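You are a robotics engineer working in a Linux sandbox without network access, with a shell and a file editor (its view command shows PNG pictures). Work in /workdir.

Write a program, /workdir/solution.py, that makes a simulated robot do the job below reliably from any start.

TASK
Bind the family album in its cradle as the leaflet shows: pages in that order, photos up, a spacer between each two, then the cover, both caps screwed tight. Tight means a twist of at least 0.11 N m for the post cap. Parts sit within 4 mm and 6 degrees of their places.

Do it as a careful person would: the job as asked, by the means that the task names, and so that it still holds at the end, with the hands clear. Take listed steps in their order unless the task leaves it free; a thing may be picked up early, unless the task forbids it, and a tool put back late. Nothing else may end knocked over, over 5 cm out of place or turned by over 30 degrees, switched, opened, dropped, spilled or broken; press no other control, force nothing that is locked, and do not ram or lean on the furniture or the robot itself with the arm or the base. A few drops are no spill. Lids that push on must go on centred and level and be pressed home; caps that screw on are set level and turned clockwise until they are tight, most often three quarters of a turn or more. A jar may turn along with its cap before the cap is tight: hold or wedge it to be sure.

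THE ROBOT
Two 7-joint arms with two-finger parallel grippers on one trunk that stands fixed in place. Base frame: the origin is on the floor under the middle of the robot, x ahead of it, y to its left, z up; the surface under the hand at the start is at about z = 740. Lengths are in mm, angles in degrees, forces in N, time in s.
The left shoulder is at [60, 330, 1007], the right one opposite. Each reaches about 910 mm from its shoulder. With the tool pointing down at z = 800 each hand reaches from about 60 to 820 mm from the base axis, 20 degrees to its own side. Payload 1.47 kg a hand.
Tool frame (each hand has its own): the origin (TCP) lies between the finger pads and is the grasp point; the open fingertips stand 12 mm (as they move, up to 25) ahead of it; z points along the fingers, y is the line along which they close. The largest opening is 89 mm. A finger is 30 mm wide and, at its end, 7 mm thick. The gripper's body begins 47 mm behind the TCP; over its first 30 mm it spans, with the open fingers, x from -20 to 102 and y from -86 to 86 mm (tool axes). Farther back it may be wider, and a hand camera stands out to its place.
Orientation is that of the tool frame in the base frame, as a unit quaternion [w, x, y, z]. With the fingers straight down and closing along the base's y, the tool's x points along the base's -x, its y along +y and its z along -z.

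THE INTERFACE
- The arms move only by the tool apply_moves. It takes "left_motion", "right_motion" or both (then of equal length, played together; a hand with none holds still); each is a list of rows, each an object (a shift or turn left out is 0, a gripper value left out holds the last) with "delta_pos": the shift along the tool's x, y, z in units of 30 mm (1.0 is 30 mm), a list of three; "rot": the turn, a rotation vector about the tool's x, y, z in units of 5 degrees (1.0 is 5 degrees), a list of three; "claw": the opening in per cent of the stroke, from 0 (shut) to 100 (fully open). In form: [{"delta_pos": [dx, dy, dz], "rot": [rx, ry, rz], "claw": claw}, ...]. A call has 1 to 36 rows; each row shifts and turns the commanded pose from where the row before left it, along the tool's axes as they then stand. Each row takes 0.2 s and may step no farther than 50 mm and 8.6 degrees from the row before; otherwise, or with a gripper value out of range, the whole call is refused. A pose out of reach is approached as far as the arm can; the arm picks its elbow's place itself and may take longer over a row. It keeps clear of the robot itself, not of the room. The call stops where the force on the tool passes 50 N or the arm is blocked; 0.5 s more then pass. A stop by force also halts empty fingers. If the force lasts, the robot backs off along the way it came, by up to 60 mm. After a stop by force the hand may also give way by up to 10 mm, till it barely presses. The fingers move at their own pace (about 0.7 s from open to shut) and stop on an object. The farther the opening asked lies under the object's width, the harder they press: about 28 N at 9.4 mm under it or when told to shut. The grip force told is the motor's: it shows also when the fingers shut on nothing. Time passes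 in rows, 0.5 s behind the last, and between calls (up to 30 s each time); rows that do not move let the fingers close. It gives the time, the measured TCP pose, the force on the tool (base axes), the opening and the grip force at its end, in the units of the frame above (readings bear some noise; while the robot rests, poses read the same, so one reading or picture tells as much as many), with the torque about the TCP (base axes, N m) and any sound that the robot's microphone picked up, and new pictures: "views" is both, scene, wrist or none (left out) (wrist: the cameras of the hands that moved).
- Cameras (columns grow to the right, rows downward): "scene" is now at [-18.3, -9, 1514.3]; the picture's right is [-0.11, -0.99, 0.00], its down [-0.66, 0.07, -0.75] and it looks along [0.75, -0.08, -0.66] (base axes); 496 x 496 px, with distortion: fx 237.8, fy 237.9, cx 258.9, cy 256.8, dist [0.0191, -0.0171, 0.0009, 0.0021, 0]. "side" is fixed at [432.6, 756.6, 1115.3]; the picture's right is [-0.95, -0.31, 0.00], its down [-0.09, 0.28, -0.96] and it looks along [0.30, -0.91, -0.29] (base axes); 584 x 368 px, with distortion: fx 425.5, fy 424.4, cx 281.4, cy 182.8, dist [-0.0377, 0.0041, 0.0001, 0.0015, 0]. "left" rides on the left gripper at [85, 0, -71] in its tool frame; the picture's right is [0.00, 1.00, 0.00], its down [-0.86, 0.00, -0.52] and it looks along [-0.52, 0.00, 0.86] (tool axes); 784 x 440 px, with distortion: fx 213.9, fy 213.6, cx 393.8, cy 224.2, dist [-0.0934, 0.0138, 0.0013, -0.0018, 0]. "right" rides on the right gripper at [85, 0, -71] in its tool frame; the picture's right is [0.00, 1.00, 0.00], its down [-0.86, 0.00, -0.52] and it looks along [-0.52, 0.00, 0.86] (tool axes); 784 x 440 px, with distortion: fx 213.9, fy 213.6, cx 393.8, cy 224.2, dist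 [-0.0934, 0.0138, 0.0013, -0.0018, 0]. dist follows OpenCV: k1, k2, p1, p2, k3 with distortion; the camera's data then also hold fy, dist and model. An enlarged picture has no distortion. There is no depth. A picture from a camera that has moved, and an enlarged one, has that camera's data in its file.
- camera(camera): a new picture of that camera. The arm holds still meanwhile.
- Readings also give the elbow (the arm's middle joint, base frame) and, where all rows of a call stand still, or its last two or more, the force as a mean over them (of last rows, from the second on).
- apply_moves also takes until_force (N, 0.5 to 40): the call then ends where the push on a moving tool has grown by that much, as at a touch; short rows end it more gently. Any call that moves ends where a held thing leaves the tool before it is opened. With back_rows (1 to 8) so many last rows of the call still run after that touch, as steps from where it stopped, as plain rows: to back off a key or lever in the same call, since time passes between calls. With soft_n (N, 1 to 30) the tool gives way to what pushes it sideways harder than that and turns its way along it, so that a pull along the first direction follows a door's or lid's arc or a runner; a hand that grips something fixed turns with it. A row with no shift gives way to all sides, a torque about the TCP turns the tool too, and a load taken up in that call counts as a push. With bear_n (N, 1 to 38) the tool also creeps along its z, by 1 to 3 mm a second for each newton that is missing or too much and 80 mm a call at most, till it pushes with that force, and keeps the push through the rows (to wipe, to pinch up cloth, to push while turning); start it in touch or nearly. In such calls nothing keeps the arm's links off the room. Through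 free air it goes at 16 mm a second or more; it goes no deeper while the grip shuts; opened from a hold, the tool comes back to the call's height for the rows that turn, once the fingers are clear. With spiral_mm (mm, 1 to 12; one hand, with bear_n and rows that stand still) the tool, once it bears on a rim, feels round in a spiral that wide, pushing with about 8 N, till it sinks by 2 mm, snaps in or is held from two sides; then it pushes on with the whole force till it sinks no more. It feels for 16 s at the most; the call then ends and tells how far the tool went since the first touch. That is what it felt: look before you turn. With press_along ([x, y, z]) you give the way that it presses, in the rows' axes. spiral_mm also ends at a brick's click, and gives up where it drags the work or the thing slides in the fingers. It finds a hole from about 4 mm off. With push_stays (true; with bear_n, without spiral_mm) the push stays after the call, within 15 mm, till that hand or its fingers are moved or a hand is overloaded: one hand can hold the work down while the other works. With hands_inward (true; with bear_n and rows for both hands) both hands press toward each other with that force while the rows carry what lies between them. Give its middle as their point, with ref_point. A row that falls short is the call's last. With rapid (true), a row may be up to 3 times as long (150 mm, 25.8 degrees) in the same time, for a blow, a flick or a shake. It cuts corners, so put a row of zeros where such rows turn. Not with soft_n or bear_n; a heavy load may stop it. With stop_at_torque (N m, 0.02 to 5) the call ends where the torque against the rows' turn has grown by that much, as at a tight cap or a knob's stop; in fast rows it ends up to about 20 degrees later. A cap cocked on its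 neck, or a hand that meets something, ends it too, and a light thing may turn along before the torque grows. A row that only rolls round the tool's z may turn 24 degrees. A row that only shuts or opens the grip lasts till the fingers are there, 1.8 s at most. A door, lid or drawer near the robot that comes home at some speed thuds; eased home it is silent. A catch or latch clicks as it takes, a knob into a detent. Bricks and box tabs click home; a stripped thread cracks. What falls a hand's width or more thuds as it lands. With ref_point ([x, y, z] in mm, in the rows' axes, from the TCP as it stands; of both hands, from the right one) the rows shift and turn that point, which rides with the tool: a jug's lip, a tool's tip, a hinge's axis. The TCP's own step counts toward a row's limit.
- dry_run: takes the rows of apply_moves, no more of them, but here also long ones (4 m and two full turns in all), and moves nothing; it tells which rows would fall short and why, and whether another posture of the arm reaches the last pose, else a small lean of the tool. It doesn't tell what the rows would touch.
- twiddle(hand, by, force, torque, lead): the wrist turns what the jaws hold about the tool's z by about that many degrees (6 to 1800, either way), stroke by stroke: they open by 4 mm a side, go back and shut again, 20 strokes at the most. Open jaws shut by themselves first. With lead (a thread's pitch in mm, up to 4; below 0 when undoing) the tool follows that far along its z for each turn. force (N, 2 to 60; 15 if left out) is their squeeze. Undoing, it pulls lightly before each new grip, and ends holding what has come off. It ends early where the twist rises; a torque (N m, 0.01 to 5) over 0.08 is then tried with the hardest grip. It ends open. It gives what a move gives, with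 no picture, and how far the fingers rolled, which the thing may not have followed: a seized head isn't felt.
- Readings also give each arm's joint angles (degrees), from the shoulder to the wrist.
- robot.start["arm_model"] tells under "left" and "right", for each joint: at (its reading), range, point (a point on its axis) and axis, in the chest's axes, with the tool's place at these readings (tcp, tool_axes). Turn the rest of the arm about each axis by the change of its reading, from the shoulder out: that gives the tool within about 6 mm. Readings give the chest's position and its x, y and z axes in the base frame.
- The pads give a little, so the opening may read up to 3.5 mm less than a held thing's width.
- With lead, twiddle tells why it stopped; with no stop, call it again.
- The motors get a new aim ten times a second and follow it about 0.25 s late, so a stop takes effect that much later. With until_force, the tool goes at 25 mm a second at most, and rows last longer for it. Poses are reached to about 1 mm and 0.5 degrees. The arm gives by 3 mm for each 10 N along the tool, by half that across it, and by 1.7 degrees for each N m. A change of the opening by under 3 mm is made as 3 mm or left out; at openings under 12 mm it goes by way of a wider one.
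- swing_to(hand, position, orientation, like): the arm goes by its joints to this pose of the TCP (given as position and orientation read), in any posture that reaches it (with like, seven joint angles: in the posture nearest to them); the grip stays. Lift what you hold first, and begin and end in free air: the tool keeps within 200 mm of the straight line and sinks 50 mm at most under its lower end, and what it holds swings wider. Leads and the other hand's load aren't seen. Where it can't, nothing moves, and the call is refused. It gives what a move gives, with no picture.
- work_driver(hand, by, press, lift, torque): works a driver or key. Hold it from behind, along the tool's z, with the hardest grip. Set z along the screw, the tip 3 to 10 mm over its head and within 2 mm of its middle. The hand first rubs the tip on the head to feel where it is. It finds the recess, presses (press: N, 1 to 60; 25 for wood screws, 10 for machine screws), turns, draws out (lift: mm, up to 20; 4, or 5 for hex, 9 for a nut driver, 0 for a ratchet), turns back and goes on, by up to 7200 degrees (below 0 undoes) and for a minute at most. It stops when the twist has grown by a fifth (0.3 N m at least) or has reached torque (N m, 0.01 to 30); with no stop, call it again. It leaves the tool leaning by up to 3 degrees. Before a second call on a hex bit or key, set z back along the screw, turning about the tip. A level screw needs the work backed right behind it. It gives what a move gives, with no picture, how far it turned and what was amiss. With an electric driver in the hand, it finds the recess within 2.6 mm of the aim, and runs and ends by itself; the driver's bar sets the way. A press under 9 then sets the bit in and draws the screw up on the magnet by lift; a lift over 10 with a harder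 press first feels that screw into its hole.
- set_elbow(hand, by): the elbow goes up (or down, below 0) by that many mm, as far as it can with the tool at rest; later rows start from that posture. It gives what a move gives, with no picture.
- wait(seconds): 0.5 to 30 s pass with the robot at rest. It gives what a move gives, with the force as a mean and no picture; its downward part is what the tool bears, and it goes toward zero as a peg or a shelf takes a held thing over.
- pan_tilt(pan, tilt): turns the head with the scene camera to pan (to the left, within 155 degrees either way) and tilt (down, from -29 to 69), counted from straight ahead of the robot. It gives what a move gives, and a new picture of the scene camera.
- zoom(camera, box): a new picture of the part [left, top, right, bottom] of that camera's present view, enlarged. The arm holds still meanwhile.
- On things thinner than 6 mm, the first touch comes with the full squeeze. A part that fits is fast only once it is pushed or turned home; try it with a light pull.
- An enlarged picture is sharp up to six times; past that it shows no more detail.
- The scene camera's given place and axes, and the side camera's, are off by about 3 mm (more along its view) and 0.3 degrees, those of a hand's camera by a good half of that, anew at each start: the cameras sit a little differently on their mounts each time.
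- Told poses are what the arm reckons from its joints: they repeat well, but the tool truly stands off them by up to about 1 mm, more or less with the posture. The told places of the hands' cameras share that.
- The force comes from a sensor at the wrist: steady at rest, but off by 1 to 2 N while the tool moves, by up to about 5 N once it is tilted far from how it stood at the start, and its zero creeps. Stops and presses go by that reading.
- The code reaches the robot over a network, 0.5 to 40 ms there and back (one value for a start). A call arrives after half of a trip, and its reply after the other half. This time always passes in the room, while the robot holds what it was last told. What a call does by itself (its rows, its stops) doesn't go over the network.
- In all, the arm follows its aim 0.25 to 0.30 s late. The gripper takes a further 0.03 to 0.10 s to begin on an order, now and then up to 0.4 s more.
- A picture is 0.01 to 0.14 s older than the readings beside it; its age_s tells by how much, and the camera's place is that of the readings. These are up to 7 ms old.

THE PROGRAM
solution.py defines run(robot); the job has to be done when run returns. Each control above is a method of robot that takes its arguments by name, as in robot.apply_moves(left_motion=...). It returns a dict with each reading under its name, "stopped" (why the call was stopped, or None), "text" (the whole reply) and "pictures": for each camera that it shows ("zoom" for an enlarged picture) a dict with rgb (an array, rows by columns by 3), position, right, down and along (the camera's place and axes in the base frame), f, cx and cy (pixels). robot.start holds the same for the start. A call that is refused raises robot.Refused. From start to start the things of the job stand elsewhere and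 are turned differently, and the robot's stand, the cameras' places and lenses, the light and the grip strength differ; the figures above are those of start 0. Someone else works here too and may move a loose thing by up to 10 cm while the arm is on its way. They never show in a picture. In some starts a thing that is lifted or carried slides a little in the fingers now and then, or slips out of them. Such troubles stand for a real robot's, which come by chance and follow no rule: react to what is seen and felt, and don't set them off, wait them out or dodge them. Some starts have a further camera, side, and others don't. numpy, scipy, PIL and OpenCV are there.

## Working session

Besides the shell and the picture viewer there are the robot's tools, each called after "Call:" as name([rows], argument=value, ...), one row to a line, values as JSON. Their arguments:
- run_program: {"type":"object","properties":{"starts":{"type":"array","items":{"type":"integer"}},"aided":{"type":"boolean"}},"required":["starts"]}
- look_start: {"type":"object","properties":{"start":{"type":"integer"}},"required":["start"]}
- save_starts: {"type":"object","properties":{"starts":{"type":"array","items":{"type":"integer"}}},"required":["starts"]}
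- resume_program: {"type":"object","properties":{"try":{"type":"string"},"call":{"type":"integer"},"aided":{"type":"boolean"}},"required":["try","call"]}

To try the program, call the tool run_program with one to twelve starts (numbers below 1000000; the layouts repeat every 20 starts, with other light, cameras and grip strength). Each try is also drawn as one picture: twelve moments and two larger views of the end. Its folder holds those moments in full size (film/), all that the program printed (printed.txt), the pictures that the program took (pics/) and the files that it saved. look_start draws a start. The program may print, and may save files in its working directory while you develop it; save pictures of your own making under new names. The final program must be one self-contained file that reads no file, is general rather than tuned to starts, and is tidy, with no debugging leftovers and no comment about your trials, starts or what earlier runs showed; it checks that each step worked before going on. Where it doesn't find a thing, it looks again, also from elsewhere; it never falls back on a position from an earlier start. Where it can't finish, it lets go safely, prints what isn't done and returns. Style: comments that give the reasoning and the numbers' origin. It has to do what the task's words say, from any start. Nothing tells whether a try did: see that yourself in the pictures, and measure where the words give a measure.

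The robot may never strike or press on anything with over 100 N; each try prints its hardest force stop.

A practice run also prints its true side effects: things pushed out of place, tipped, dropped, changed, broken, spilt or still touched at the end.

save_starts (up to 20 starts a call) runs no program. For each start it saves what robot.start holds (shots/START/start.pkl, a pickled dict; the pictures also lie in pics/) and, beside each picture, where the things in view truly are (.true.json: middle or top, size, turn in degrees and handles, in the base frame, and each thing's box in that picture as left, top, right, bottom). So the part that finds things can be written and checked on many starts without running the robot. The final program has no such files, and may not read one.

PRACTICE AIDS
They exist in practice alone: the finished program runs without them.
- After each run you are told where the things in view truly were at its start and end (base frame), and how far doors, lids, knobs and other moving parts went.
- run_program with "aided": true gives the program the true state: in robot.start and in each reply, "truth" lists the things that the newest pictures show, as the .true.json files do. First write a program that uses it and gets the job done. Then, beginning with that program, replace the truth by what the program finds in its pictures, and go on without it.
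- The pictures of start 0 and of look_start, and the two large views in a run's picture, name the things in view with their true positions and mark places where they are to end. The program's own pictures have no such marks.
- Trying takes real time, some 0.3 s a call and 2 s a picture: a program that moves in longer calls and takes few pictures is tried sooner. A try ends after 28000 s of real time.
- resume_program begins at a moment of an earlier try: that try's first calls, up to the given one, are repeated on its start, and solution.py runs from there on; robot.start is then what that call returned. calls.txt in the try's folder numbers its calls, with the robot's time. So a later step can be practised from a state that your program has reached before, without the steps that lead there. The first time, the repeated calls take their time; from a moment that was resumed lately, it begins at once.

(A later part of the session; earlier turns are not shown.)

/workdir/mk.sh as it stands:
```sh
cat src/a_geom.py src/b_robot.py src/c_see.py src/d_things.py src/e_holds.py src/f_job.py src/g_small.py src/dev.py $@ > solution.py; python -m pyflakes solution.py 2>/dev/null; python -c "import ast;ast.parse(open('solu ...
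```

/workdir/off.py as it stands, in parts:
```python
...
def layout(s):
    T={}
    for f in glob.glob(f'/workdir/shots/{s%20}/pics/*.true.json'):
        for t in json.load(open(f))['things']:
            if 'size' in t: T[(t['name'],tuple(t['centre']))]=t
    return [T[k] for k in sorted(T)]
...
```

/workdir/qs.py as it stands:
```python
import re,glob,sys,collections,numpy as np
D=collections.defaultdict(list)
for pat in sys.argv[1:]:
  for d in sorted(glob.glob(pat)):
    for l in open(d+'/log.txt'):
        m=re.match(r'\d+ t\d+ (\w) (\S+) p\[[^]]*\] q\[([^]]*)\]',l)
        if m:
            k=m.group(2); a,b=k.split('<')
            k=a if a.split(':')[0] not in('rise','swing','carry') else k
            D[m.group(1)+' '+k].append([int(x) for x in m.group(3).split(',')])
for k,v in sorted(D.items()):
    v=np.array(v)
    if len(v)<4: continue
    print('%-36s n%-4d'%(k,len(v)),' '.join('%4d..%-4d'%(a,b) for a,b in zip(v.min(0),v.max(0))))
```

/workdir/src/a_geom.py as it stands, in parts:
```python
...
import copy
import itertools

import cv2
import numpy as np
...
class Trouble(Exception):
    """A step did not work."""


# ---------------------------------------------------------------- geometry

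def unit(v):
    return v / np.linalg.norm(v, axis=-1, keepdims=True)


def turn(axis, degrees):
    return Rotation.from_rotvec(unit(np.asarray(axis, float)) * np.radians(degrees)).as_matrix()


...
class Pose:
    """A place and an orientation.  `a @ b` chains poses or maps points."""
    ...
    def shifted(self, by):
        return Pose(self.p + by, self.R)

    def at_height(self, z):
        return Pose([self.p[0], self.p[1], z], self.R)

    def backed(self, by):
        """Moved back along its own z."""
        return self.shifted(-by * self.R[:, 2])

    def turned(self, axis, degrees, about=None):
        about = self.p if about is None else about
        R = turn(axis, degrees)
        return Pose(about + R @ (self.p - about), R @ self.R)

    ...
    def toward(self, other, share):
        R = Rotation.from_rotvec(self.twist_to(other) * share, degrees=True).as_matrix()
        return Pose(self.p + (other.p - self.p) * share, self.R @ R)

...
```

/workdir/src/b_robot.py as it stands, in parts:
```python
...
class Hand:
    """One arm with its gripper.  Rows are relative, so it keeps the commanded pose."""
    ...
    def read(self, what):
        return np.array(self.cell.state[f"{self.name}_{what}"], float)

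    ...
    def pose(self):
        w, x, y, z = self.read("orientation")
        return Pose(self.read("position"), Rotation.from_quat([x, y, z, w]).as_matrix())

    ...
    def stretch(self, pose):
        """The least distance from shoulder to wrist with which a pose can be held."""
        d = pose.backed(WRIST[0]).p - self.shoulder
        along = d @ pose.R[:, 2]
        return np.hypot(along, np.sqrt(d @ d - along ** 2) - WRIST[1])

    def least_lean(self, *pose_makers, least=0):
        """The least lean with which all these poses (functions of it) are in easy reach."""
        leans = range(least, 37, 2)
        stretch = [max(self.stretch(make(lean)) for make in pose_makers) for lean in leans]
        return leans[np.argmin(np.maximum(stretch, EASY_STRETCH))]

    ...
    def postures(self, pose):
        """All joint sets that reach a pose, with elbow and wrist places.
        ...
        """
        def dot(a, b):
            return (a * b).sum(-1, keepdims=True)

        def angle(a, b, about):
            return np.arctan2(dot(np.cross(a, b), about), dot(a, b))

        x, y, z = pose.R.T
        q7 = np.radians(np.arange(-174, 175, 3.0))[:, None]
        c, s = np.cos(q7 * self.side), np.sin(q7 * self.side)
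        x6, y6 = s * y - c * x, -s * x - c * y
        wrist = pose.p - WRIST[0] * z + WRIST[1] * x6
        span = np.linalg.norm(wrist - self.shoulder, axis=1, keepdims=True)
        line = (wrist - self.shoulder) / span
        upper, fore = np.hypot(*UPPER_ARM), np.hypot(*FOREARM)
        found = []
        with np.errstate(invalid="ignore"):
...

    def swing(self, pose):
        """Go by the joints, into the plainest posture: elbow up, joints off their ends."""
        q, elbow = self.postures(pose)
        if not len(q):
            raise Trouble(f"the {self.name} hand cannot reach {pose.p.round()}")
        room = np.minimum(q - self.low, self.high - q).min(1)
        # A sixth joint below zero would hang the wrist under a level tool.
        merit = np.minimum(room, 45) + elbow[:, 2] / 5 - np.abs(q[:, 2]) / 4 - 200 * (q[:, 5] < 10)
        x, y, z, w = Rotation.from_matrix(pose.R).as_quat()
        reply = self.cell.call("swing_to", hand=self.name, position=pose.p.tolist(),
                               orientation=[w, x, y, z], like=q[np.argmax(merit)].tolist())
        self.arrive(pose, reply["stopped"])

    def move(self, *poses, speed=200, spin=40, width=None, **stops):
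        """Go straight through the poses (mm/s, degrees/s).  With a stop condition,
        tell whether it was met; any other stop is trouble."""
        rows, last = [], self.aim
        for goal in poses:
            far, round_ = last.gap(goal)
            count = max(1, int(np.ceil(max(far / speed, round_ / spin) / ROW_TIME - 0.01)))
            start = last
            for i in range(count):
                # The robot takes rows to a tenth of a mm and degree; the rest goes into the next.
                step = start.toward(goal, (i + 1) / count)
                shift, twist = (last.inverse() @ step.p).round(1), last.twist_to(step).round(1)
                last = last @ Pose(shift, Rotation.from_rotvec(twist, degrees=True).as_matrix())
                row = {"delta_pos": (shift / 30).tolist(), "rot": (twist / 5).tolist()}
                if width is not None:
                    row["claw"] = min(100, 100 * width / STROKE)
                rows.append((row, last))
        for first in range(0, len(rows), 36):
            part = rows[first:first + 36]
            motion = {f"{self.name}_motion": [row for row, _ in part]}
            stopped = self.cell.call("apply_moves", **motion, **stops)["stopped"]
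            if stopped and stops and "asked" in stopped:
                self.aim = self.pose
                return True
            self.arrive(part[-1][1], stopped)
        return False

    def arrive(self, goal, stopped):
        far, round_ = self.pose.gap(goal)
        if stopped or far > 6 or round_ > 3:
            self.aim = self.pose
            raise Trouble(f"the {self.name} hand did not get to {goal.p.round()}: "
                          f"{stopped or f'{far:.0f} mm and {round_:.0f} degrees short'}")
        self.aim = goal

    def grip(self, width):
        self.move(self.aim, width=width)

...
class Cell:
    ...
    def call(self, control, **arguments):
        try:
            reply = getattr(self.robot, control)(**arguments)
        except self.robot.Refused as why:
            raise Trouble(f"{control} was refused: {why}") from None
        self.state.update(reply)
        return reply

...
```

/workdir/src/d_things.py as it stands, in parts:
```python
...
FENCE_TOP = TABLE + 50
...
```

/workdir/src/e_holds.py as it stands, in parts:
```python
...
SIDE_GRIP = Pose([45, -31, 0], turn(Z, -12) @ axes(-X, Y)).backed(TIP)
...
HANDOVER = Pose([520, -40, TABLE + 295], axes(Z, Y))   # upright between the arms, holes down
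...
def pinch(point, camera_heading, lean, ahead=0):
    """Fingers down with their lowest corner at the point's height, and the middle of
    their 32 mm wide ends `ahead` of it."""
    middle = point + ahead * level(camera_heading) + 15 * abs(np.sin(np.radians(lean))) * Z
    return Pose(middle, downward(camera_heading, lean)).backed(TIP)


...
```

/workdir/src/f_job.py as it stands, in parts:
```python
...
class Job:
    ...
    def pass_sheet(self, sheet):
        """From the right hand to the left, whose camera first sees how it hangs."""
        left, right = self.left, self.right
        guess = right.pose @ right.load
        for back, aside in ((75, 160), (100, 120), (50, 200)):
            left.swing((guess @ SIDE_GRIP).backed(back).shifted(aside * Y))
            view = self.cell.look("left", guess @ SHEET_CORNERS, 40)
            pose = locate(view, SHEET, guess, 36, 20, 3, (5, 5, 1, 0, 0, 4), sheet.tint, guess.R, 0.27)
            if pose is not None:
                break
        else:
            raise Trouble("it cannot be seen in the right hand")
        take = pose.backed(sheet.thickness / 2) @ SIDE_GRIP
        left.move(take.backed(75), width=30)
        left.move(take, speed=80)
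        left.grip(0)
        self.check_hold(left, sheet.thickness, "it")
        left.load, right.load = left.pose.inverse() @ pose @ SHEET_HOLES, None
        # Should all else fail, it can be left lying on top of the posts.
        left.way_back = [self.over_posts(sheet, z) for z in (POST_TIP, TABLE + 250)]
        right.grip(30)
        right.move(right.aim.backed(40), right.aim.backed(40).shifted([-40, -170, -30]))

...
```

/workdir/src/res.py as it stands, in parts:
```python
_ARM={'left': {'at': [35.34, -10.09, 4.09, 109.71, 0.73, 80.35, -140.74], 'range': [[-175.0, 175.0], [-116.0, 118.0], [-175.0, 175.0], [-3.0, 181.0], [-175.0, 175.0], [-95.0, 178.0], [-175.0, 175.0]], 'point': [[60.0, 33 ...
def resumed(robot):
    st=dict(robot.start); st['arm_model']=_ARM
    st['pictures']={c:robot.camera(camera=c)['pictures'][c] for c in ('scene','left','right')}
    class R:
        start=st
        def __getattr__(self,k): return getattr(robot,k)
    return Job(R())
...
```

```bash
cd /workdir && sed -i "s/a,b=k.split('<')/a=k.split('<')[0]/" qs.py && python qs.py 'runs/037*'
```

```text
l add_cap:1415                       n16    -11..13      8..54      4..40     56..124   -27..-1     49..75     28..41  
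l add_spacer:1246                    n36    -12..17     22..58     14..40     54..118   -25..-12    44..67     21..46  
l add_spacer:1252                    n36    -12..17     22..58     14..40     54..118   -25..-12    44..67     21..46  
l add_spacer:1253                    n36    -13..18     18..57     14..41     52..117   -23..-11    48..70     21..45  
l add_spacer:1254                    n36    -16..15      6..40     16..46     79..130   -20..-4     45..60     19..47  
l calibrate:899                      n12    -12..19     -2..40     32..50     59..110   -24..1      70..88      3..16  
l calibrate:902                      n36    -18..26     22..62     14..55     51..109   -39..-10    50..78    -61..85  
l calibrate:914                      n12     -6..20     25..60     28..42     52..109   -32..-17    52..76     11..16  
l carry:249<add_spacer:1240          n36    -16..13      4..39     16..45     82..131   -20..-3     45..59     17..46  
l carry:249<pick:1173                n64    -54..4       2..51     -6..48     72..148   -26..4      30..56    -18..76  
l carry:249<set_cap:1382             n25    -23..7       0..45      9..50     79..134   -31..-1     46..68      1..20  
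l clear:765                          n16    -53..175   -72..45   -125..50    105..174  -176..5     -81..82   -134..33  
l clear:766                          n16    -37..174   -68..63   -124..55    111..181  -175..0     -95..93   -132..56  
l find_parts:1142                    n77    -26..7     -35..17      4..45    119..173   -15..30      7..20    -21..11  
l find_upright_cap:1291              n30    -21..24    -25..10      0..42    142..177   -22..47     -7..-2    -36..18  
l lay_sheet:1061                     n57     36..175   -53..32   -116..13     98..149  -157..-123   50..73   -141..-98 
l lay_sheet:1062                     n57     40..176   -75..50   -117..10     95..146  -175..-124   60..87   -142..-86 
l lay_sheet:1066                     n55     38..68     24..47    -12..8     102..150  -158..-127   62..88   -102..-82 
l lay_sheet:1070                     n55     38..68     30..52    -12..8      99..147  -157..-126   64..92   -100..-81 
l lay_sheet:1076                     n55     38..68     30..52    -12..8      99..147  -157..-126   64..92   -101..-80 
l lay_sheet:1079                     n55     39..69     33..59     -8..10     84..137  -150..-122   59..88   -112..-89 
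l lay_sheet:1080                     n55     32..72     -3..29    -12..19    116..162  -152..-117   61..82   -112..-94 
l line_up:1049                       n113   -13..68     20..57    -12..41     54..149  -158..-11    46..89   -102..46  
l pass_sheet:1014                    n57     56..174   -35..6     -92..21    139..143  -129..-106   88..121   -48..-34 
l pass_sheet:1015                    n57     50..166   -34..8     -95..16    134..138  -137..-115   80..109   -52..-35 
l pass_sheet:1016                    n57     50..166   -34..8     -95..16    134..138  -137..-115   80..109   -52..-35 
l pick:1163                          n66    -51..5       4..52     -6..46     72..148   -28..2      29..55    -18..77  
l pick:1164                          n66    -52..5       7..53     -6..45     73..148   -30..2      26..54    -19..80  
l pick:1170                          n65    -52..5       7..53     -6..45     73..148   -30..2      26..54    -19..80  
l put_back:256                       n10    -32..164   -59..15   -107..48    110..137  -163..-15    34..75   -146..28  
l put_back:257                       n10    -29..175   -72..19   -125..45    105..137  -176..-21    31..82   -134..33  
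l rise:267<find_parts:1141           n77    -30..14    -33..53      0..45     52..159   -25..24      9..88    -30..40  
l rise:267<park:794                  n154   -38..168   -55..66   -149..48     53..164  -154..19    -79..94   -157..142 
l rise:267<pick:1174                 n64    -56..4     -12..46     -6..54     68..144   -17..18     46..66    -17..66  
l rise:267<put_back:255              n10     -6..168   -55..42    -99..44     85..100  -153..-28    63..71   -157..18  
l set_cap:1385                       n24    -20..9      12..57      9..50     57..124   -33..-3     46..74      1..19  
l swing:206<park:795                 n140   -33..-28   -33..-32    -1..2     124..125     0..2      87..88    -31..-29 
l swing:206<pass_sheet:1006          n57     53..69    -28..-26    -4..12    168..169  -118..-114   79..86    -36..-32 
l take_cap:1350                      n26    -36..-8     -3..29     -6..51    107..149   -24..2      33..47    -18..38  
l take_spacer:1201                   n36    -26..4      10..45     13..38     79..134   -20..-6     38..56    -15..33  
l tighten:1433                       n225   -28..12     13..60      5..59     58..126   -42..-1     42..74    -56..58  
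l tighten:1434                       n225   -10..15     12..54      0..37     62..127   -26..0      42..68     59..74  
l tighten:1435                       n225   -10..15     12..54      0..37     62..127   -26..0      42..68     59..74  
l tighten:1437                       n225   -28..14     12..60      1..59     60..126   -42..0      42..73    -56..65  
l tighten:1441                       n16    -10..12     13..56      4..39     60..126   -29..-2     42..70     30..42  
l tighten:1442                       n16    -10..12     13..56      4..39     60..126   -30..-2     42..70     30..42  
l touch:1377                         n46    -20..10     13..58      8..49     57..125   -33..-3     45..75      2..19  
l touch:1378                         n46    -20..10     13..59      8..49     58..125   -33..-3     44..74      2..20  
l tumble:1321                        n4     -54..-9      5..21     15..48    115..140    -6..10     39..54      0..72  
r calibrate:899                      n12     -7..17      7..38     32..52     63..103   -26..-6     73..85      9..18  
r calibrate:902                      n36    -11..25     28..61     14..56     53..103   -42..-11    54..75    -62..86  
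r calibrate:914                      n12     -2..19     32..58     27..42     54..102   -32..-21    55..73     10..16  
r carry:249<draw_sheet:996           n59    -18..32    -27..49    -50..27     50..140   -14..28     66..84   -118..-58 
r carry:249<draw_sheet:997           n57    -45..52    -24..59    -73..44     55..110   -59..68     82..102  -114..-63 
r carry:249<draw_sheet:998           n57    -94..88    -71..47   -100..106    73..102   -18..64     91..116    -6..46  
r clear:765                          n23    -87..31    -71..38    -10..56     89..134   -35..55     11..113   -96..25  
r clear:766                          n23    -93..31    -67..28     -9..57     80..138   -26..49     20..120   -96..17  
r draw_sheet:969                     n70    -23..43    -44..30    -58..27     74..150   -10..22     51..64   -123..-47 
r draw_sheet:985                     n59    -18..32    -24..51    -50..27     45..140   -16..28     64..84   -117..-59 
r draw_sheet:986                     n59    -18..32    -23..50    -50..27     52..144   -16..30     58..78   -118..-60 
r draw_sheet:988                     n59    -19..32    -24..49    -50..27     55..146   -15..30     58..76   -118..-59 
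r draw_sheet:989                     n59    -20..32    -24..48    -50..27     55..146   -15..30     58..76   -118..-59 
r lay_sheet:1064                     n55   -107..84    -51..49    -54..135    78..129   -53..67     12..43    -37..32  
r pass_sheet:1021                    n57    -94..89    -71..46   -100..106    72..102   -18..64     92..116    -6..45  
r pass_sheet:1022                    n57    -87..102   -71..43   -121..59     96..125    -7..55     90..113   -27..23  
r rise:267<add_sheet:956             n55   -106..107   -46..44    -81..128    65..120   -43..57     31..56    -28..24  
r rise:267<park:794                  n115  -106..98    -67..44    -70..127    52..128   -42..56     35..120  -148..155 
r rise:267<view_album:873            n41   -128..107   -52..52    -81..128    51..125   -28..52     32..88    -89..12  
r square_up:1100                     n11   -126..50    -56..56    -43..130    59..119   -31..42     47..73    -94..-45 
r square_up:1101                     n11   -125..48    -58..59    -41..131    61..120   -32..44     42..69    -96..-44 
r square_up:1103                     n11   -126..49    -59..61    -40..133    57..118   -32..42     42..71    -94..-42 
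r square_up:1104                     n11   -126..49    -56..57    -42..131    57..117   -30..41     48..74    -92..-44 
r swing:206<draw_sheet:968           n70    -25..54    -54..18    -62..27     83..146    -9..13     59..77   -123..-45 
r swing:206<park:795                 n115   -32..-29   -33..-32     0..2     124..125     0..1      87..88    -30..-29 
r view_album:874                     n41    -99..83    -46..38    -56..122    88..137   -35..62      9..37    -38..25  
```

```bash
cd /workdir && cp -r src bak/src_037 && cat > src/x9.py <<'E'
def run(robot):
    job=resumed(robot); L=job.left; c=job.cell
    def show(t): print(t,L.pose.p,c.state['left_joint angles'],c.state['left_elbow'])
    show('start')
    def sw(p):
        for i in range(5):
            try:
                L.swing(p); show('swung'); return
            except Trouble as e:
                print(e)
            try:
                L.swing(L.aim); show('in place')
            except Trouble as e:
                print('in place',e)
                L.move(L.aim.shifted(80*unit(p.p-L.aim.p))); show('moved')
    sw(L.rest)
E
sh mk.sh src/res.py src/x9.py
```

```text
(no output)
```

Call:
resume_program(try="037_start200", call=268)

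```text
start 200: the program ran to its end; ended at 421 s after 13 calls; force stops 0; side effects: album cover is still touched; picture: runs/042_start200/film.png
truly, at the start (base frame, mm): album page middle [642.0, -302.0, 840.0], turned -7.0 degrees; spacer strip middle [722.0, 285.0, 756.0], turned -90.0 degrees; album page middle [725.0, -312.0, 840.0], turned -7.0 degrees; spacer strip middle [722.0, 230.0, 756.0], turned -90.0 degrees; album page middle [600.0, -298.0, 840.0], turned -7.0 degrees; spacer strip middle [722.0, 175.0, 756.0], turned -90.0 degrees; album page middle [685.0, -307.0, 840.0], turned -7.0 degrees; album cover middle [761.0, -316.0, 840.0], turned 173.0 degrees; post cap middle [621.0, 265.0, 750.0], turned 124.0 degrees; post cap middle [632.0, 195.0, 750.0], turned 90.0 degrees; album back middle [710.0, -30.0, 800.0], turned -90.0 degrees; binding cradle middle [710.0, -30.0, 765.0], turned -90.0 degrees; binding tray middle [700.0, 230.0, 747.0], turned -90.0 degrees; page rack middle [678.0, -306.0, 758.0], turned -97.0 degrees
truly, at the end (base frame, mm): album page middle [710.0, -39.0, 790.0], turned -89.0 degrees; spacer strip middle [709.0, 39.0, 801.0], turned -89.0 degrees; album page middle [710.0, -40.0, 795.0], turned -89.0 degrees; spacer strip middle [710.0, 39.0, 796.0], turned -89.0 degrees; album page middle [710.0, -40.0, 800.0], turned -89.0 degrees; spacer strip middle [710.0, 39.0, 791.0], turned -89.0 degrees; album page middle [710.0, -40.0, 803.0], turned -89.0 degrees; album cover middle [711.0, -78.0, 1114.0], turned -89.0 degrees; post cap middle [621.0, 265.0, 750.0], turned 124.0 degrees; post cap middle [632.0, 195.0, 750.0], turned 90.0 degrees; album back middle [711.0, -39.0, 800.0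], turned -89.0 degrees; binding cradle middle [710.0, -30.0, 765.0], turned -90.0 degrees; page rack middle [678.0, -306.0, 758.0], turned -97.0 degrees
start [ 656.5 -116.6 1119.9] [167.6, -55.3, -98.8, 100.2, -153.0, 71.2, -156.7] [310.9, 332.2, 1167.1]
swing_to was refused: it found no way there; nothing moved
in place [ 657.2 -116.3 1119.6] [43.0, 23.0, 0.9, 94.6, -127.7, 43.4, -126.2] [179.0, 218.1, 1256.0]
swing_to was refused: it found no way there; nothing moved
in place [ 656.8 -116.5 1120.1] [43.0, 23.0, 0.9, 94.6, -127.6, 43.4, -126.2] [177.9, 217.7, 1255.9]
swing_to was refused: it found no way there; nothing moved
in place [ 656.9 -116.5 1120. ] [43.0, 23.0, 0.9, 94.6, -127.6, 43.4, -126.2] [177.9, 217.7, 1255.9]
swing_to was refused: it found no way there; nothing moved
in place [ 656.8 -116.5 1120. ] [43.0, 23.0, 0.9, 94.6, -127.6, 43.4, -126.2] [177.9, 217.7, 1255.9]
swing_to was refused: it found no way there; nothing moved
in place [ 656.9 -116.5 1120. ] [43.0, 23.0, 0.9, 94.6, -127.6, 43.4, -126.2] [177.9, 217.7, 1255.9]
```

```bash
cd /workdir && python - <<'E'
import re
s=open('src/b_robot.py').read()
old=s[s.index('    def swing(self, pose):'):s.index('    def move(self, *poses')]
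new='''    def swing_once(self, pose):
        """Go by the joints, into the plainest posture: elbow up, joints off their ends."""
        q, elbow = self.postures(pose)
        if not len(q):
            raise Trouble(f"the {self.name} hand cannot reach {pose.p.round()}")
        room = np.minimum(q - self.low, self.high - q).min(1)
        # A sixth joint below zero would hang the wrist under a level tool.
        merit = np.minimum(room, 45) + elbow[:, 2] / 5 - np.abs(q[:, 2]) / 4 - 200 * (q[:, 5] < 10)
        x, y, z, w = Rotation.from_matrix(pose.R).as_quat()
        reply = self.cell.call("swing_to", hand=self.name, position=pose.p.tolist(),
                               orientation=[w, x, y, z], like=q[np.argmax(merit)].tolist())
        self.arrive(pose, reply["stopped"])

    def swing(self, pose):
        """A swing that would stray too far is refused: then untwist the arm and come nearer."""
        for _ in range(4):
            with suppress(Refusal):
                return self.swing_once(pose)
            with suppress(Trouble):
                self.swing_once(self.aim)
            way = (pose.p - self.aim.p) * [1, 1, 0]
            self.move(self.aim.shifted(way * 90 / max(np.linalg.norm(way), 90)))
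        self.swing_once(pose)

'''
s=s.replace(old,new)
s=s.replace('np.arange(-174, 175, 3.0)','np.arange(-174, 175, 1.0)')
s=s.replace('raise Trouble(f"{control} was refused','raise Refusal(f"{control} was refused')
open('src/b_robot.py','w').write(s)
s=open('src/a_geom.py').read()
s=s.replace('import itertools\n','import itertools\nfrom contextlib import suppress\n')
s=s.replace('''    """A step did not work."""
''','''    """A step did not work."""


class Refusal(Trouble):
    """The robot would not do a call, and nothing moved."""
''')
open('src/a_geom.py','w').write(s)
s=open('src/f_job.py').read()
s=s.replace('''        left.move(take.backed(75), width=30)
''','''        # The upper arm passes the upright here, where rows may spin the shoulder to its end.
        left.swing(take.backed(75))
        left.grip(30)
''')
open('src/f_job.py','w').write(s)
E
cat > src/x9.py <<'E'
def run(robot):
    job=resumed(robot); L=job.left; c=job.cell
    def show(t): print(t,L.pose.p,c.state['left_joint angles'],c.state['left_elbow'])
    show('start')
    L.swing(L.rest); show('rest')
    L.swing(HANDOVER@SIDE_GRIP); show('handover')
    L.swing((HANDOVER@SIDE_GRIP).backed(75).shifted(160*Y)); show('look')
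    L.swing((HANDOVER@SIDE_GRIP).backed(75)); show('back')
    L.move((HANDOVER@SIDE_GRIP)); show('take')
E
sh mk.sh src/res.py src/x9.py
```

```text
(no output)
```

Call:
resume_program(try="037_start200", call=268)

```text
start 200: the program crashed; ended at 427 s after 16 calls; force stops 0; side effects: album cover is still touched; picture: runs/043_start200/film.png
truly, at the start (base frame, mm): album page middle [642.0, -302.0, 840.0], turned -7.0 degrees; spacer strip middle [722.0, 285.0, 756.0], turned -90.0 degrees; album page middle [725.0, -312.0, 840.0], turned -7.0 degrees; spacer strip middle [722.0, 230.0, 756.0], turned -90.0 degrees; album page middle [600.0, -298.0, 840.0], turned -7.0 degrees; spacer strip middle [722.0, 175.0, 756.0], turned -90.0 degrees; album page middle [685.0, -307.0, 840.0], turned -7.0 degrees; album cover middle [761.0, -316.0, 840.0], turned 173.0 degrees; post cap middle [621.0, 265.0, 750.0], turned 124.0 degrees; post cap middle [632.0, 195.0, 750.0], turned 90.0 degrees; album back middle [710.0, -30.0, 800.0], turned -90.0 degrees; binding cradle middle [710.0, -30.0, 765.0], turned -90.0 degrees; binding tray middle [700.0, 230.0, 747.0], turned -90.0 degrees; page rack middle [678.0, -306.0, 758.0], turned -97.0 degrees
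truly, at the end (base frame, mm): album page middle [710.0, -39.0, 790.0], turned -89.0 degrees; spacer strip middle [709.0, 39.0, 801.0], turned -89.0 degrees; album page middle [710.0, -40.0, 795.0], turned -89.0 degrees; spacer strip middle [710.0, 39.0, 796.0], turned -89.0 degrees; album page middle [710.0, -40.0, 800.0], turned -89.0 degrees; spacer strip middle [710.0, 39.0, 791.0], turned -89.0 degrees; album page middle [710.0, -40.0, 803.0], turned -89.0 degrees; album cover middle [537.0, 238.0, 1113.0], turned -89.0 degrees; post cap middle [621.0, 265.0, 750.0], turned 124.0 degrees; post cap middle [632.0, 195.0, 750.0], turned 90.0 degrees; binding tray middle [700.0, 230.0, 747.0], turned -90.0 degrees
start [ 656.5 -116.6 1119.9] [167.6, -55.3, -98.8, 100.2, -153.0, 71.2, -156.7] [310.9, 332.2, 1167.1]
Traceback (most recent call last):
  File "solution.py", line 1523, in run
    L.swing(L.rest); show('rest')
    ~~~~~~~^^^^^^^^
  File "solution.py", line 224, in swing
    self.swing_once(pose)
    ~~~~~~~~~~~~~~~^^^^^^
  File "solution.py", line 211, in swing_once
    reply = self.cell.call("swing_to", hand=self.name, position=pose.p.tolist(),
  File "solution.py", line 1494, in _call2
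    r=_call(self,control,**a)
  File "solution.py", line 337, in call
    raise Refusal(f"{control} was refused: {why}") from None
<run_path>.Refusal: swing_to was refused: it found no way there; nothing moved
```

```bash
cd /workdir && cut -c1-220 runs/043_start200/log.txt; grep -h " l rise:267<park" runs/037*/log.txt | grep -E "w[5-9]\.[0-9] " | sed 's/.*p\[/p[/; s/F\[.*//' | sort | awk 'NR%5==0'
```

```text
2 t418 l swing_once:211<swing:221 p[656.7, -116.1, 1120.0] q[43, 23, 1, 95, -128, 43, -126] F[0.6, 0.6, -0.3] T[0.01, 0.07, -0.13] w2.7 g21 like[43, 23, 1, 95, -128, 43, -126]  
3 t420 l swing:223<run:1523 p[613.3, -38.0, 1120.8] q[42, 7, -1, 115, -134, 44, -118] F[0.5, 0.5, -0.3] T[0.01, 0.06, -0.12] w2.7 g21   
5 t422 l swing_once:211<swing:221 p[612.8, -37.7, 1119.4] q[42, 7, -1, 115, -135, 44, -118] F[0.4, 0.5, -0.3] T[0.0, 0.06, -0.12] w2.7 g21 like[44, 7, -3, 115, -134, 44, -118]  
6 t423 l swing:223<run:1523 p[570.5, 41.8, 1120.0] q[39, -8, -3, 132, -141, 43, -113] F[0.9, 0.1, -0.5] T[0.0, 0.03, -0.08] w2.7 g21   
8 t424 l swing_once:211<swing:221 p[570.6, 41.3, 1119.9] q[39, -8, -3, 132, -141, 43, -113] F[0.5, 0.5, -0.4] T[0.01, 0.05, -0.12] w2.7 g21 like[39, -8, -2, 132, -141, 43, -113]  
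9 t425 l swing:223<run:1523 p[526.5, 120.1, 1119.5] q[36, -24, -6, 146, -148, 39, -110] F[0.7, 0.3, -0.2] T[0.01, 0.07, -0.09] w2.7 g20   
11 t426 l swing_once:211<swing:221 p[526.5, 119.9, 1120.2] q[29, -24, 0, 145, -149, 38, -107] F[0.7, 0.4, -0.3] T[0.0, 0.06, -0.1] w2.7 g20 like[29, -23, 1, 146, -149, 38, -107]  
12 t427 l swing:223<run:1523 p[483.0, 199.4, 1119.5] q[26, -40, -7, 156, -161, 30, -103] F[0.6, 0.2, 0.0] T[0.02, 0.1, -0.08] w2.7 g21   
p[391.0, -31.0, 1060.3] q[58, -13, 11, 148, -114, 68, -121] 
p[392.7, -30.7, 1060.1] q[56, -12, 13, 148, -114, 68, -121] 
p[439.0, -69.4, 1060.2] q[56, -5, 5, 140, -128, 61, -116] 
p[440.9, 72.2, 1059.5] q[46, -26, 3, 159, -132, 55, -115] 
p[441.2, 69.7, 1060.1] q[47, -25, 3, 158, -131, 56, -115] 
p[487.6, -119.0, 1059.4] q[57, 9, 4, 124, -122, 63, -122] 
p[535.8, 79.3, 1060.1] q[41, -12, -6, 146, -149, 51, -106] 
p[538.8, 17.9, 1059.8] q[34, -4, 9, 138, -139, 54, -111] 
p[539.8, -27.8, 1060.1] q[48, 2, 0, 132, -133, 56, -115] 
p[543.1, 202.1, 1059.3] q[-17, 5, 34, 97, -3, 79, 1] 
p[588.8, -82.1, 1059.6] q[51, 15, -3, 115, -131, 53, -118] 
```

```bash
cd /workdir && cat > fk.py <<'E'
exec(open('hz.py').read())
exec(open('src/res.py').read().split('def resumed')[0])
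class C: state={'arm_model':_ARM,'chest position':[0,0,1006.8],'left_position':[0,0,0],'left_orientation':[1,0,0,0],'right_position':[0,0,0],'right_orientation':[1,0,0,0]}
L,R=Hand(C,'left'),Hand(C,'right')
def fk(name,q):
    m=_ARM[name]; P=Pose(m['tcp'],np.array(m['tool_axes']).T)
    for i in range(6,-1,-1):
        P=P.turned(m['axis'][i],q[i]-m['at'][i],np.array(m['point'][i]))
    return P.shifted([0,0,1006.8])
def like(h,p):
    q,e=h.postures(p)
    room = np.minimum(q - h.low, h.high - q).min(1)
    merit = np.minimum(room, 45) + e[:, 2] / 5 - np.abs(q[:, 2]) / 4 - 200 * (q[:, 5] < 10)
    return q[np.argmax(merit)]
def path(name,a,b):
    P=np.array([fk(name,np.array(a)+(np.array(b)-a)*t).p for t in np.linspace(0,1,41)])
    d=unit(P[-1]-P[0]); off=P-P[0]; t=np.clip(off@d,0,np.linalg.norm(P[-1]-P[0])); dev=np.linalg.norm(off-np.outer(t,d),axis=1)
    return 'from %s dev %.0f sink %.0f zmin %.0f'%(P[0].round(),dev.max(),min(P[0,2],P[-1,2])-P[:,2].min(),P[:,2].min()),P
if __name__=='__main__':
    rest=[-30,-32,0,125,0,88,-29]
    for a in ([43,23,1,95,-128,43,-126],[42,7,-1,115,-135,44,-118],[39,-8,-3,132,-141,43,-113],[26,-40,-7,156,-161,30,-103],[51,15,-3,115,-131,53,-118],[34,-4,9,138,-139,54,-111],[58,-13,11,148,-114,68,-121],[41,-12,-6,146,-149,51,-106],[56,-28,9,169,-116,81,-33],[53,5,12,135,-117,85,-37]):
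        print(a,path('left',a,rest)[0])
    print(path('left',[56,-28,9,169,-116,81,-33],[59,4,18,140,-108,93,-36])[1][::4])
E
python fk.py
```

```text
[43, 23, 1, 95, -128, 43, -126] from [ 655. -118. 1115.] dev 240 sink 0 zmin 1094
[42, 7, -1, 115, -135, 44, -118] from [ 611.  -40. 1124.] dev 211 sink 3 zmin 1092
[39, -8, -3, 132, -141, 43, -113] from [ 571.   47. 1119.] dev 185 sink 6 zmin 1089
[26, -40, -7, 156, -161, 30, -103] from [ 486.  199. 1120.] dev 169 sink 3 zmin 1091
[51, 15, -3, 115, -131, 53, -118] from [ 587.  -88. 1059.] dev 209 sink 0 zmin 1059
[34, -4, 9, 138, -139, 54, -111] from [ 540.   21. 1062.] dev 173 sink 0 zmin 1062
[58, -13, 11, 148, -114, 68, -121] from [ 394.  -29. 1065.] dev 135 sink 3 zmin 1063
[41, -12, -6, 146, -149, 51, -106] from [ 537.   86. 1060.] dev 168 sink 0 zmin 1060
[56, -28, 9, 169, -116, 81, -33] from [ 391.  119. 1062.] dev 78 sink 19 zmin 1043
[53, 5, 12, 135, -117, 85, -37] from [ 467.  -35. 1074.] dev 137 sink 14 zmin 1060
[[ 391.31  118.62 1061.89]
 [ 393.45  103.02 1066.63]
 [ 395.11   87.05 1070.15]
 [ 396.27   70.83 1072.43]
 [ 396.96   54.46 1073.47]
 [ 397.16   38.06 1073.3 ]
 [ 396.91   21.72 1071.92]
 [ 396.2     5.54 1069.35]
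 [ 395.05  -10.38 1065.62]
 [ 393.48  -25.95 1060.75]
 [ 391.52  -41.07 1054.79]]
```

```bash
cd /workdir && grep -B1 -E " l swing.*park.* w[1-3]\.[0-9] " runs/0[2-3]*/log.txt | cut -c1-200 | head -20; grep -l "no way" runs/*/log.txt runs/*/printed.txt; grep -c "" runs/043_start200/calls.txt; tail -14 runs/043_start200/calls.txt | cut -c1-300
```

```text
runs/037_start200/log.txt
runs/037_start206/log.txt
runs/037_start200/printed.txt
runs/037_start206/printed.txt
runs/040_start200/printed.txt
runs/042_start200/printed.txt
runs/043_start200/printed.txt
279
266 411.1 s apply_moves
267 413.0 s swing_to
268 414.7 s apply_moves
269 414.7 s camera
270 414.7 s camera
271 414.7 s camera
272 418.1 s swing_to
273 420.0 s apply_moves
274 421.6 s swing_to
275 422.9 s apply_moves
276 423.8 s swing_to
277 424.9 s apply_moves
278 425.8 s swing_to
279 426.9 s apply_moves
```

```bash
cd /workdir && cat > src/x9.py <<'E'
def run(robot):
    job=resumed(robot); L=job.left; c=job.cell
    def show(t): print(t,L.pose.p,c.state['left_joint angles'])
    L.swing_once(L.aim); show('plain')
    L.move(Pose([540,20,1120],L.aim.R)); home=L.aim
    def tr(name,p,z=None):
        try:
            if z: L.move(home.at_height(z))
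            L.swing_once(p); show('OK '+name)
        except Trouble as e: print('NO',name,str(e)[:30]); return
        try: L.swing_once(home)
        except Trouble as e: print('no way back',name); raise
    tr('rest from 1060',L.rest,1060)
    tr('rest from 1120',L.rest,1120)
    tr('rest low',L.rest.at_height(1060))
    tr('rest out',L.rest.shifted([80,40,0]))
    tr('half',home.toward(L.rest,.5))
    tr('3/4',home.toward(L.rest,.75))
    tr('turned',Pose([480,420,1120],turn(Z,50)@home.R))
    tr('turned2',Pose([430,560,1120],turn(Z,50)@(HANDOVER@SIDE_GRIP).R))
    tr('handover',HANDOVER@SIDE_GRIP)
E
sh mk.sh src/res.py src/x9.py
```

```text
(no output)
```

Call:
resume_program(try="037_start200", call=268)

```text
start 200: the program ran to its end; ended at 436 s after 19 calls; force stops 0; side effects: album cover is still touched; picture: runs/044_start200/film.png
truly, at the start (base frame, mm): album page middle [642.0, -302.0, 840.0], turned -7.0 degrees; spacer strip middle [722.0, 285.0, 756.0], turned -90.0 degrees; album page middle [725.0, -312.0, 840.0], turned -7.0 degrees; spacer strip middle [722.0, 230.0, 756.0], turned -90.0 degrees; album page middle [600.0, -298.0, 840.0], turned -7.0 degrees; spacer strip middle [722.0, 175.0, 756.0], turned -90.0 degrees; album page middle [685.0, -307.0, 840.0], turned -7.0 degrees; album cover middle [761.0, -316.0, 840.0], turned 173.0 degrees; post cap middle [621.0, 265.0, 750.0], turned 124.0 degrees; post cap middle [632.0, 195.0, 750.0], turned 90.0 degrees; album back middle [710.0, -30.0, 800.0], turned -90.0 degrees; binding cradle middle [710.0, -30.0, 765.0], turned -90.0 degrees; binding tray middle [700.0, 230.0, 747.0], turned -90.0 degrees; page rack middle [678.0, -306.0, 758.0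], turned -97.0 degrees
truly, at the end (base frame, mm): album page middle [710.0, -39.0, 790.0], turned -89.0 degrees; spacer strip middle [709.0, 39.0, 801.0], turned -89.0 degrees; album page middle [710.0, -40.0, 795.0], turned -89.0 degrees; spacer strip middle [710.0, 39.0, 796.0], turned -89.0 degrees; album page middle [710.0, -40.0, 800.0], turned -89.0 degrees; spacer strip middle [710.0, 39.0, 791.0], turned -89.0 degrees; album page middle [710.0, -40.0, 803.0], turned -89.0 degrees; album cover middle [594.0, 59.0, 1114.0], turned -89.0 degrees; post cap middle [621.0, 265.0, 750.0], turned 124.0 degrees; post cap middle [632.0, 195.0, 750.0], turned 90.0 degrees; album back middle [711.0, -39.0, 800.0], turned -89.0 degrees; binding cradle middle [710.0, -30.0, 765.0], turned -90.0 degrees
plain [ 657.3 -116.8 1120.4] [43.2, 23.0, 0.6, 94.5, -127.6, 43.1, -126.3]
NO rest from 1060 swing_to was refused: it found
NO rest from 1120 swing_to was refused: it found
NO rest low swing_to was refused: it found
NO rest out swing_to was refused: it found
NO half swing_to was refused: it found
NO 3/4 swing_to was refused: it found
OK turned [ 478.9  421.2 1119.4] [5.9, -38.9, 0.4, 159.4, -118.2, 53.8, -130.3]
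OK turned2 [ 429.5  562.  1119.3] [-19.8, -37.2, 0.7, 163.5, -143.1, 56.3, -29.3]
OK handover [ 465.   -39.7 1075.2] [66.5, 4.8, -1.5, 134.8, -116.8, 83.6, -36.4]
```

```bash
cd /workdir && sed -n 1,200p src/tab.py | cut -c1-1500; sed -n '/^def layout/,$p' off.py; cat src/x7.py
```

```text
TAB=[([455.5, 81.4, 1048.2, 481.0, -411.2, 1025.9], [{'name': 'album back', 'centre': [710.0, -30.0, 800.0], 'size': [180.0, 130.0, 30.0], 'yaw': -90.0, 'tilt': 0}, {'name': 'album cover', 'centre': [761.0, -316.0, 840.0], 'size': [180.0, 130.0, 3.0], 'yaw': 173.0, 'tilt': 90}, {'name': 'album page', 'centre': [600.0, -298.0, 840.0], 'size': [180.0, 130.0, 5.0], 'yaw': -7.0, 'tilt': 85}, {'name': 'album page', 'centre': [642.0, -303.0, 840.0], 'size': [180.0, 130.0, 5.0], 'yaw': -7.0, 'tilt': 85}, {'name': 'album page', 'centre': [685.0, -307.0, 840.0], 'size': [180.0, 130.0, 2.0], 'yaw': -7.0, 'tilt': 85}, {'name': 'album page', 'centre': [725.0, -312.0, 840.0], 'size': [180.0, 130.0, 5.0], 'yaw': -7.0, 'tilt': 85}, {'name': 'binding tray', 'centre': [700.0, 230.0, 747.0], 'size': [200.0, 200.0, 15.0], 'yaw': -90.0, 'tilt': 0}, {'name': 'page rack', 'centre': [678.0, -307.0, 758.0], 'size': [160.0, 210.0, 36.0], 'yaw': -97.0, 'tilt': 0}, {'name': 'post cap', 'centre': [621.0, 265.0, 750.0], 'size': [20.0, 20.0, 11.0], 'yaw': 124.0, 'tilt': 0}, {'name': 'post cap', 'centre': [632.0, 195.0, 750.0], 'size': [20.0, 20.0, 11.0], 'yaw': 90.0, 'tilt': 0}, {'name': 'spacer strip', 'centre': [722.0, 175.0, 756.0], 'size': [22.0, 130.0, 3.0], 'yaw': -90.0, 'tilt': 0}, {'name': 'spacer strip', 'centre': [722.0, 230.0, 756.0], 'size': [22.0, 130.0, 3.0], 'yaw': -90.0, 'tilt': 0}, {'name': 'spacer strip', 'centre': [722.0, 285.0, 756.0], 'size': [22.0, 130.0, 3.0], 'yaw': -90.0, 'tilt': 
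def layout(s):
    T={}
    for f in glob.glob(f'/workdir/shots/{s%20}/pics/*.true.json'):
        for t in json.load(open(f))['things']:
            if 'size' in t: T[(t['name'],tuple(t['centre']))]=t
    return [T[k] for k in sorted(T)]
def rack_truth(s):
    L=layout(s); pg=[t for t in L if t['name']=='album page']; cv=[t for t in L if t['name']=='album cover']
    yaw=pg[0]['yaw']; out={}
    for n,t in zip(('green','pink','yellow','blue','cover'),pg+cv):
        p=standing(0,0,5 if n!='cover' else 0.5).turned(Z,yaw); p.p=np.array(t['centre'],float); p=p.shifted(p.R[:,2]*(-0.5 if t['size'][2]>4 else 1)); out[n]=p
    return out
def hue(c):
    c=np.asarray(c); u=c[...,1]/2**.5; v=(c[...,1]+2*c[...,2])/6**.5
    return np.degrees(np.arctan2(v,u)),np.hypot(u,v)
def fc(c): h,s=hue(c); return '%.1f/%4.0f/%.2f'%(c[0],h,s)

_fu=Job.find_upright_cap
def _fu2(self):
    if len(self.capped)==1 and not hasattr(self,'sab'):
        self.sab=1
        cap,others=_fu(self)
        self.tumble(Pose(cap.p,self.tray.R),[0],others)
    return _fu(self)
Job.find_upright_cap=_fu2
```

```bash
cd /workdir && cat > t24.py <<'E'
exec(open('fk.py').read().split("if __name__")[0])
for s in range(20):
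    T=layout(s); b=[t for t in T if t['name']=='album back'][0]; r=[t for t in T if t['name']=='page rack'][0]; tr=[t for t in T if t['name']=='binding tray'][0]
    c=np.array([*b['centre'][:2],FENCE_TOP+2])
    def P(start,way,facing): return lambda lean: pinch(start-16*way,facing,lean)
    a=P(c+[0,-105,0],Y,90); f=P(c+[79,28,0],-X,0); n=P(c+[-79,28,0],X,0)
    print(s,b['centre'],b['yaw'],'rack',r['centre'],r['yaw'],'tray',tr['centre'],tr['yaw'],[(R.least_lean(m),round(R.stretch(m(0))),round(R.stretch(m(R.least_lean(m))))) for m in (a,f,n)])
E
python t24.py
```

```text
0 [710.0, -30.0, 800.0] -90.0 rack [678.0, -307.0, 758.0] -97.0 tray [700.0, 230.0, 747.0] -90.0 [(0, 601, 601), (30, 740, 624), (0, 571, 571)]
1 [560.0, -30.0, 800.0] -90.0 rack [529.0, -320.0, 758.0] -95.0 tray [533.0, 231.0, 747.0] -94.0 [(0, 459, 459), (0, 606, 606), (0, 449, 449)]
2 [510.0, 20.0, 800.0] -90.0 rack [466.0, -277.0, 758.0] -99.0 tray [500.0, 280.0, 747.0] -90.0 [(0, 433, 433), (0, 590, 590), (0, 446, 446)]
3 [560.0, 120.0, 800.0] -90.0 rack [529.0, -170.0, 758.0] -100.0 tray [550.0, 380.0, 747.0] -90.0 [(0, 526, 526), (18, 690, 627), (0, 553, 553)]Traceback (most recent call last):
  File "/workdir/t24.py", line 3, in <module>
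    T=layout(s); b=[t for t in T if t['name']=='album back'][0]; r=[t for t in T if t['name']=='page rack'][0]; tr=[t for t in T if t['name']=='binding tray'][0]
                                                                   ~~~~~~~~~~~~~~~~~~~~~~~~~~~~~~~~~~~~~~~~^^^
IndexError: list index out of range
```

```bash
cd /workdir && cat > t24.py <<'E'
exec(open('fk.py').read().split("if __name__")[0])
for s in range(20):
    T=layout(s); b=[t for t in T if t['name']=='album back'][0]; r=([t for t in T if t['name']=='page rack']+[{'centre':0,'yaw':0}])[0]; tr=[t for t in T if t['name']=='binding tray'][0]
    c=np.array([*b['centre'][:2],FENCE_TOP+2])
    def P(start,way,facing): return lambda lean: pinch(start-16*way,facing,lean)
    a=P(c+[0,-105,0],Y,90); f=P(c+[79,28,0],-X,0); n=P(c+[-79,28,0],X,0)
    print(s,b['centre'],b['yaw'],'rack',r['centre'],r['yaw'],'tray',tr['centre'],tr['yaw'],[(R.least_lean(m),round(R.stretch(m(0))),round(R.stretch(m(R.least_lean(m))))) for m in (a,f,n)])
E
python t24.py
```

```text
0 [710.0, -30.0, 800.0] -90.0 rack [678.0, -307.0, 758.0] -97.0 tray [700.0, 230.0, 747.0] -90.0 [(0, 601, 601), (30, 740, 624), (0, 571, 571)]
1 [560.0, -30.0, 800.0] -90.0 rack [529.0, -320.0, 758.0] -95.0 tray [533.0, 231.0, 747.0] -94.0 [(0, 459, 459), (0, 606, 606), (0, 449, 449)]
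2 [510.0, 20.0, 800.0] -90.0 rack [466.0, -277.0, 758.0] -99.0 tray [500.0, 280.0, 747.0] -90.0 [(0, 433, 433), (0, 590, 590), (0, 446, 446)]
3 [560.0, 120.0, 800.0] -90.0 rack [529.0, -170.0, 758.0] -100.0 tray [550.0, 380.0, 747.0] -90.0 [(0, 526, 526), (18, 690, 627), (0, 553, 553)]Traceback (most recent call last):
  File "/workdir/t24.py", line 3, in <module>
    T=layout(s); b=[t for t in T if t['name']=='album back'][0]; r=([t for t in T if t['name']=='page rack']+[{'centre':0,'yaw':0}])[0]; tr=[t for t in T if t['name']=='binding tray'][0]
                                                                                                                                            ~~~~~~~~~~~~~~~~~~~~~~~~~~~~~~~~~~~~~~~~~~~^^^
IndexError: list index out of range
```

```bash
cd /workdir && cat > t24.py <<'E'
exec(open('fk.py').read().split("if __name__")[0])
for s in range(20):
    T=layout(s); g=lambda n:([t for t in T if t['name']==n]+[{'centre':0,'yaw':0}])[0]; b,r,tr=g('album back'),g('page rack'),g('binding tray')
    if not b['centre']: print(s,'-'); continue
    c=np.array([*b['centre'][:2],FENCE_TOP+2])
    def P(start,way,facing): return lambda lean: pinch(start-16*way,facing,lean)
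    a=P(c+[0,-105,0],Y,90); f=P(c+[79,28,0],-X,0); n=P(c+[-79,28,0],X,0)
    print(s,b['centre'],b['yaw'],'rack',r['centre'],r['yaw'],'tray',tr['centre'],tr['yaw'],[(R.least_lean(m),round(R.stretch(m(0))),round(R.stretch(m(R.least_lean(m))))) for m in (a,f,n)])
E
python t24.py
```

```text
0 [710.0, -30.0, 800.0] -90.0 rack [678.0, -307.0, 758.0] -97.0 tray [700.0, 230.0, 747.0] -90.0 [(0, 601, 601), (30, 740, 624), (0, 571, 571)]
1 [560.0, -30.0, 800.0] -90.0 rack [529.0, -320.0, 758.0] -95.0 tray [533.0, 231.0, 747.0] -94.0 [(0, 459, 459), (0, 606, 606), (0, 449, 449)]
2 [510.0, 20.0, 800.0] -90.0 rack [466.0, -277.0, 758.0] -99.0 tray [500.0, 280.0, 747.0] -90.0 [(0, 433, 433), (0, 590, 590), (0, 446, 446)]
3 [560.0, 120.0, 800.0] -90.0 rack [529.0, -170.0, 758.0] -100.0 tray [550.0, 380.0, 747.0] -90.0 [(0, 526, 526), (18, 690, 627), (0, 553, 553)]
4 [660.0, 70.0, 800.0] -90.0 rack 0 0 tray 0 0 [(0, 588, 588), (34, 742, 624), (0, 589, 589)]
5 [610.0, -80.0, 800.0] -90.0 rack [582.0, -372.0, 758.0] -89.0 tray [577.0, 179.0, 747.0] -93.0 [(0, 492, 492), (2, 629, 620), (0, 461, 461)]
6 [710.0, -30.0, 800.0] -90.0 rack 0 0 tray 0 0 [(0, 601, 601), (30, 740, 624), (0, 571, 571)]
7 [660.0, 120.0, 800.0] -90.0 rack [641.0, -188.0, 758.0] -83.0 tray [646.0, 386.0, 747.0] -101.0 [(0, 611, 611), (36, 770, 650), (0, 622, 622)]
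8 [660.0, 20.0, 800.0] -90.0 rack [612.0, -277.0, 758.0] -65.0 tray [679.0, 278.0, 747.0] -99.0 [(0, 569, 569), (24, 717, 625), (0, 558, 558)]
9 [510.0, 20.0, 800.0] -90.0 rack [481.0, -259.0, 758.0] -94.0 tray [528.0, 281.0, 747.0] -101.0 [(0, 433, 433), (0, 590, 590), (0, 446, 446)]
10 [560.0, 70.0, 800.0] -90.0 rack 0 0 tray [518.0, 325.0, 747.0] -94.0 [(0, 500, 500), (10, 659, 622), (0, 516, 516)]
11 [560.0, 120.0, 800.0] -90.0 rack [519.0, -146.0, 758.0] -91.0 tray [532.0, 381.0, 747.0] -93.0 [(0, 526, 526), (18, 690, 627), (0, 553, 553)]
12 [560.0, 70.0, 800.0] -90.0 rack [544.0, -220.0, 758.0] -110.0 tray 0 0 [(0, 500, 500), (10, 659, 622), (0, 516, 516)]
13 -
14 [610.0, 70.0, 800.0] -90.0 rack [584.0, -226.0, 758.0] -90.0 tray 0 0 [(0, 544, 544), (20, 700, 626), (0, 552, 552)]
15 [560.0, 20.0, 800.0] -90.0 rack [521.0, -277.0, 758.0] -90.0 tray [600.0, 267.0, 747.0] -98.0 [(0, 477, 477), (2, 631, 623), (0, 481, 481)]
16 [560.0, -30.0, 800.0] -90.0 rack [508.0, -324.0, 758.0] -68.0 tray [543.0, 230.0, 747.0] -103.0 [(0, 459, 459), (0, 606, 606), (0, 449, 449)]
17 [660.0, 70.0, 800.0] -90.0 rack [613.0, -218.0, 758.0] -72.0 tray 0 0 [(0, 588, 588), (34, 742, 624), (0, 589, 589)]
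18 [560.0, 70.0, 800.0] -90.0 rack [546.0, -227.0, 758.0] -90.0 tray [541.0, 327.0, 747.0] -92.0 [(0, 500, 500), (10, 659, 622), (0, 516, 516)]
19 [610.0, -30.0, 800.0] -90.0 rack [597.0, -331.0, 758.0] -80.0 tray 0 0 [(0, 506, 506), (6, 650, 625), (0, 488, 488)]
```

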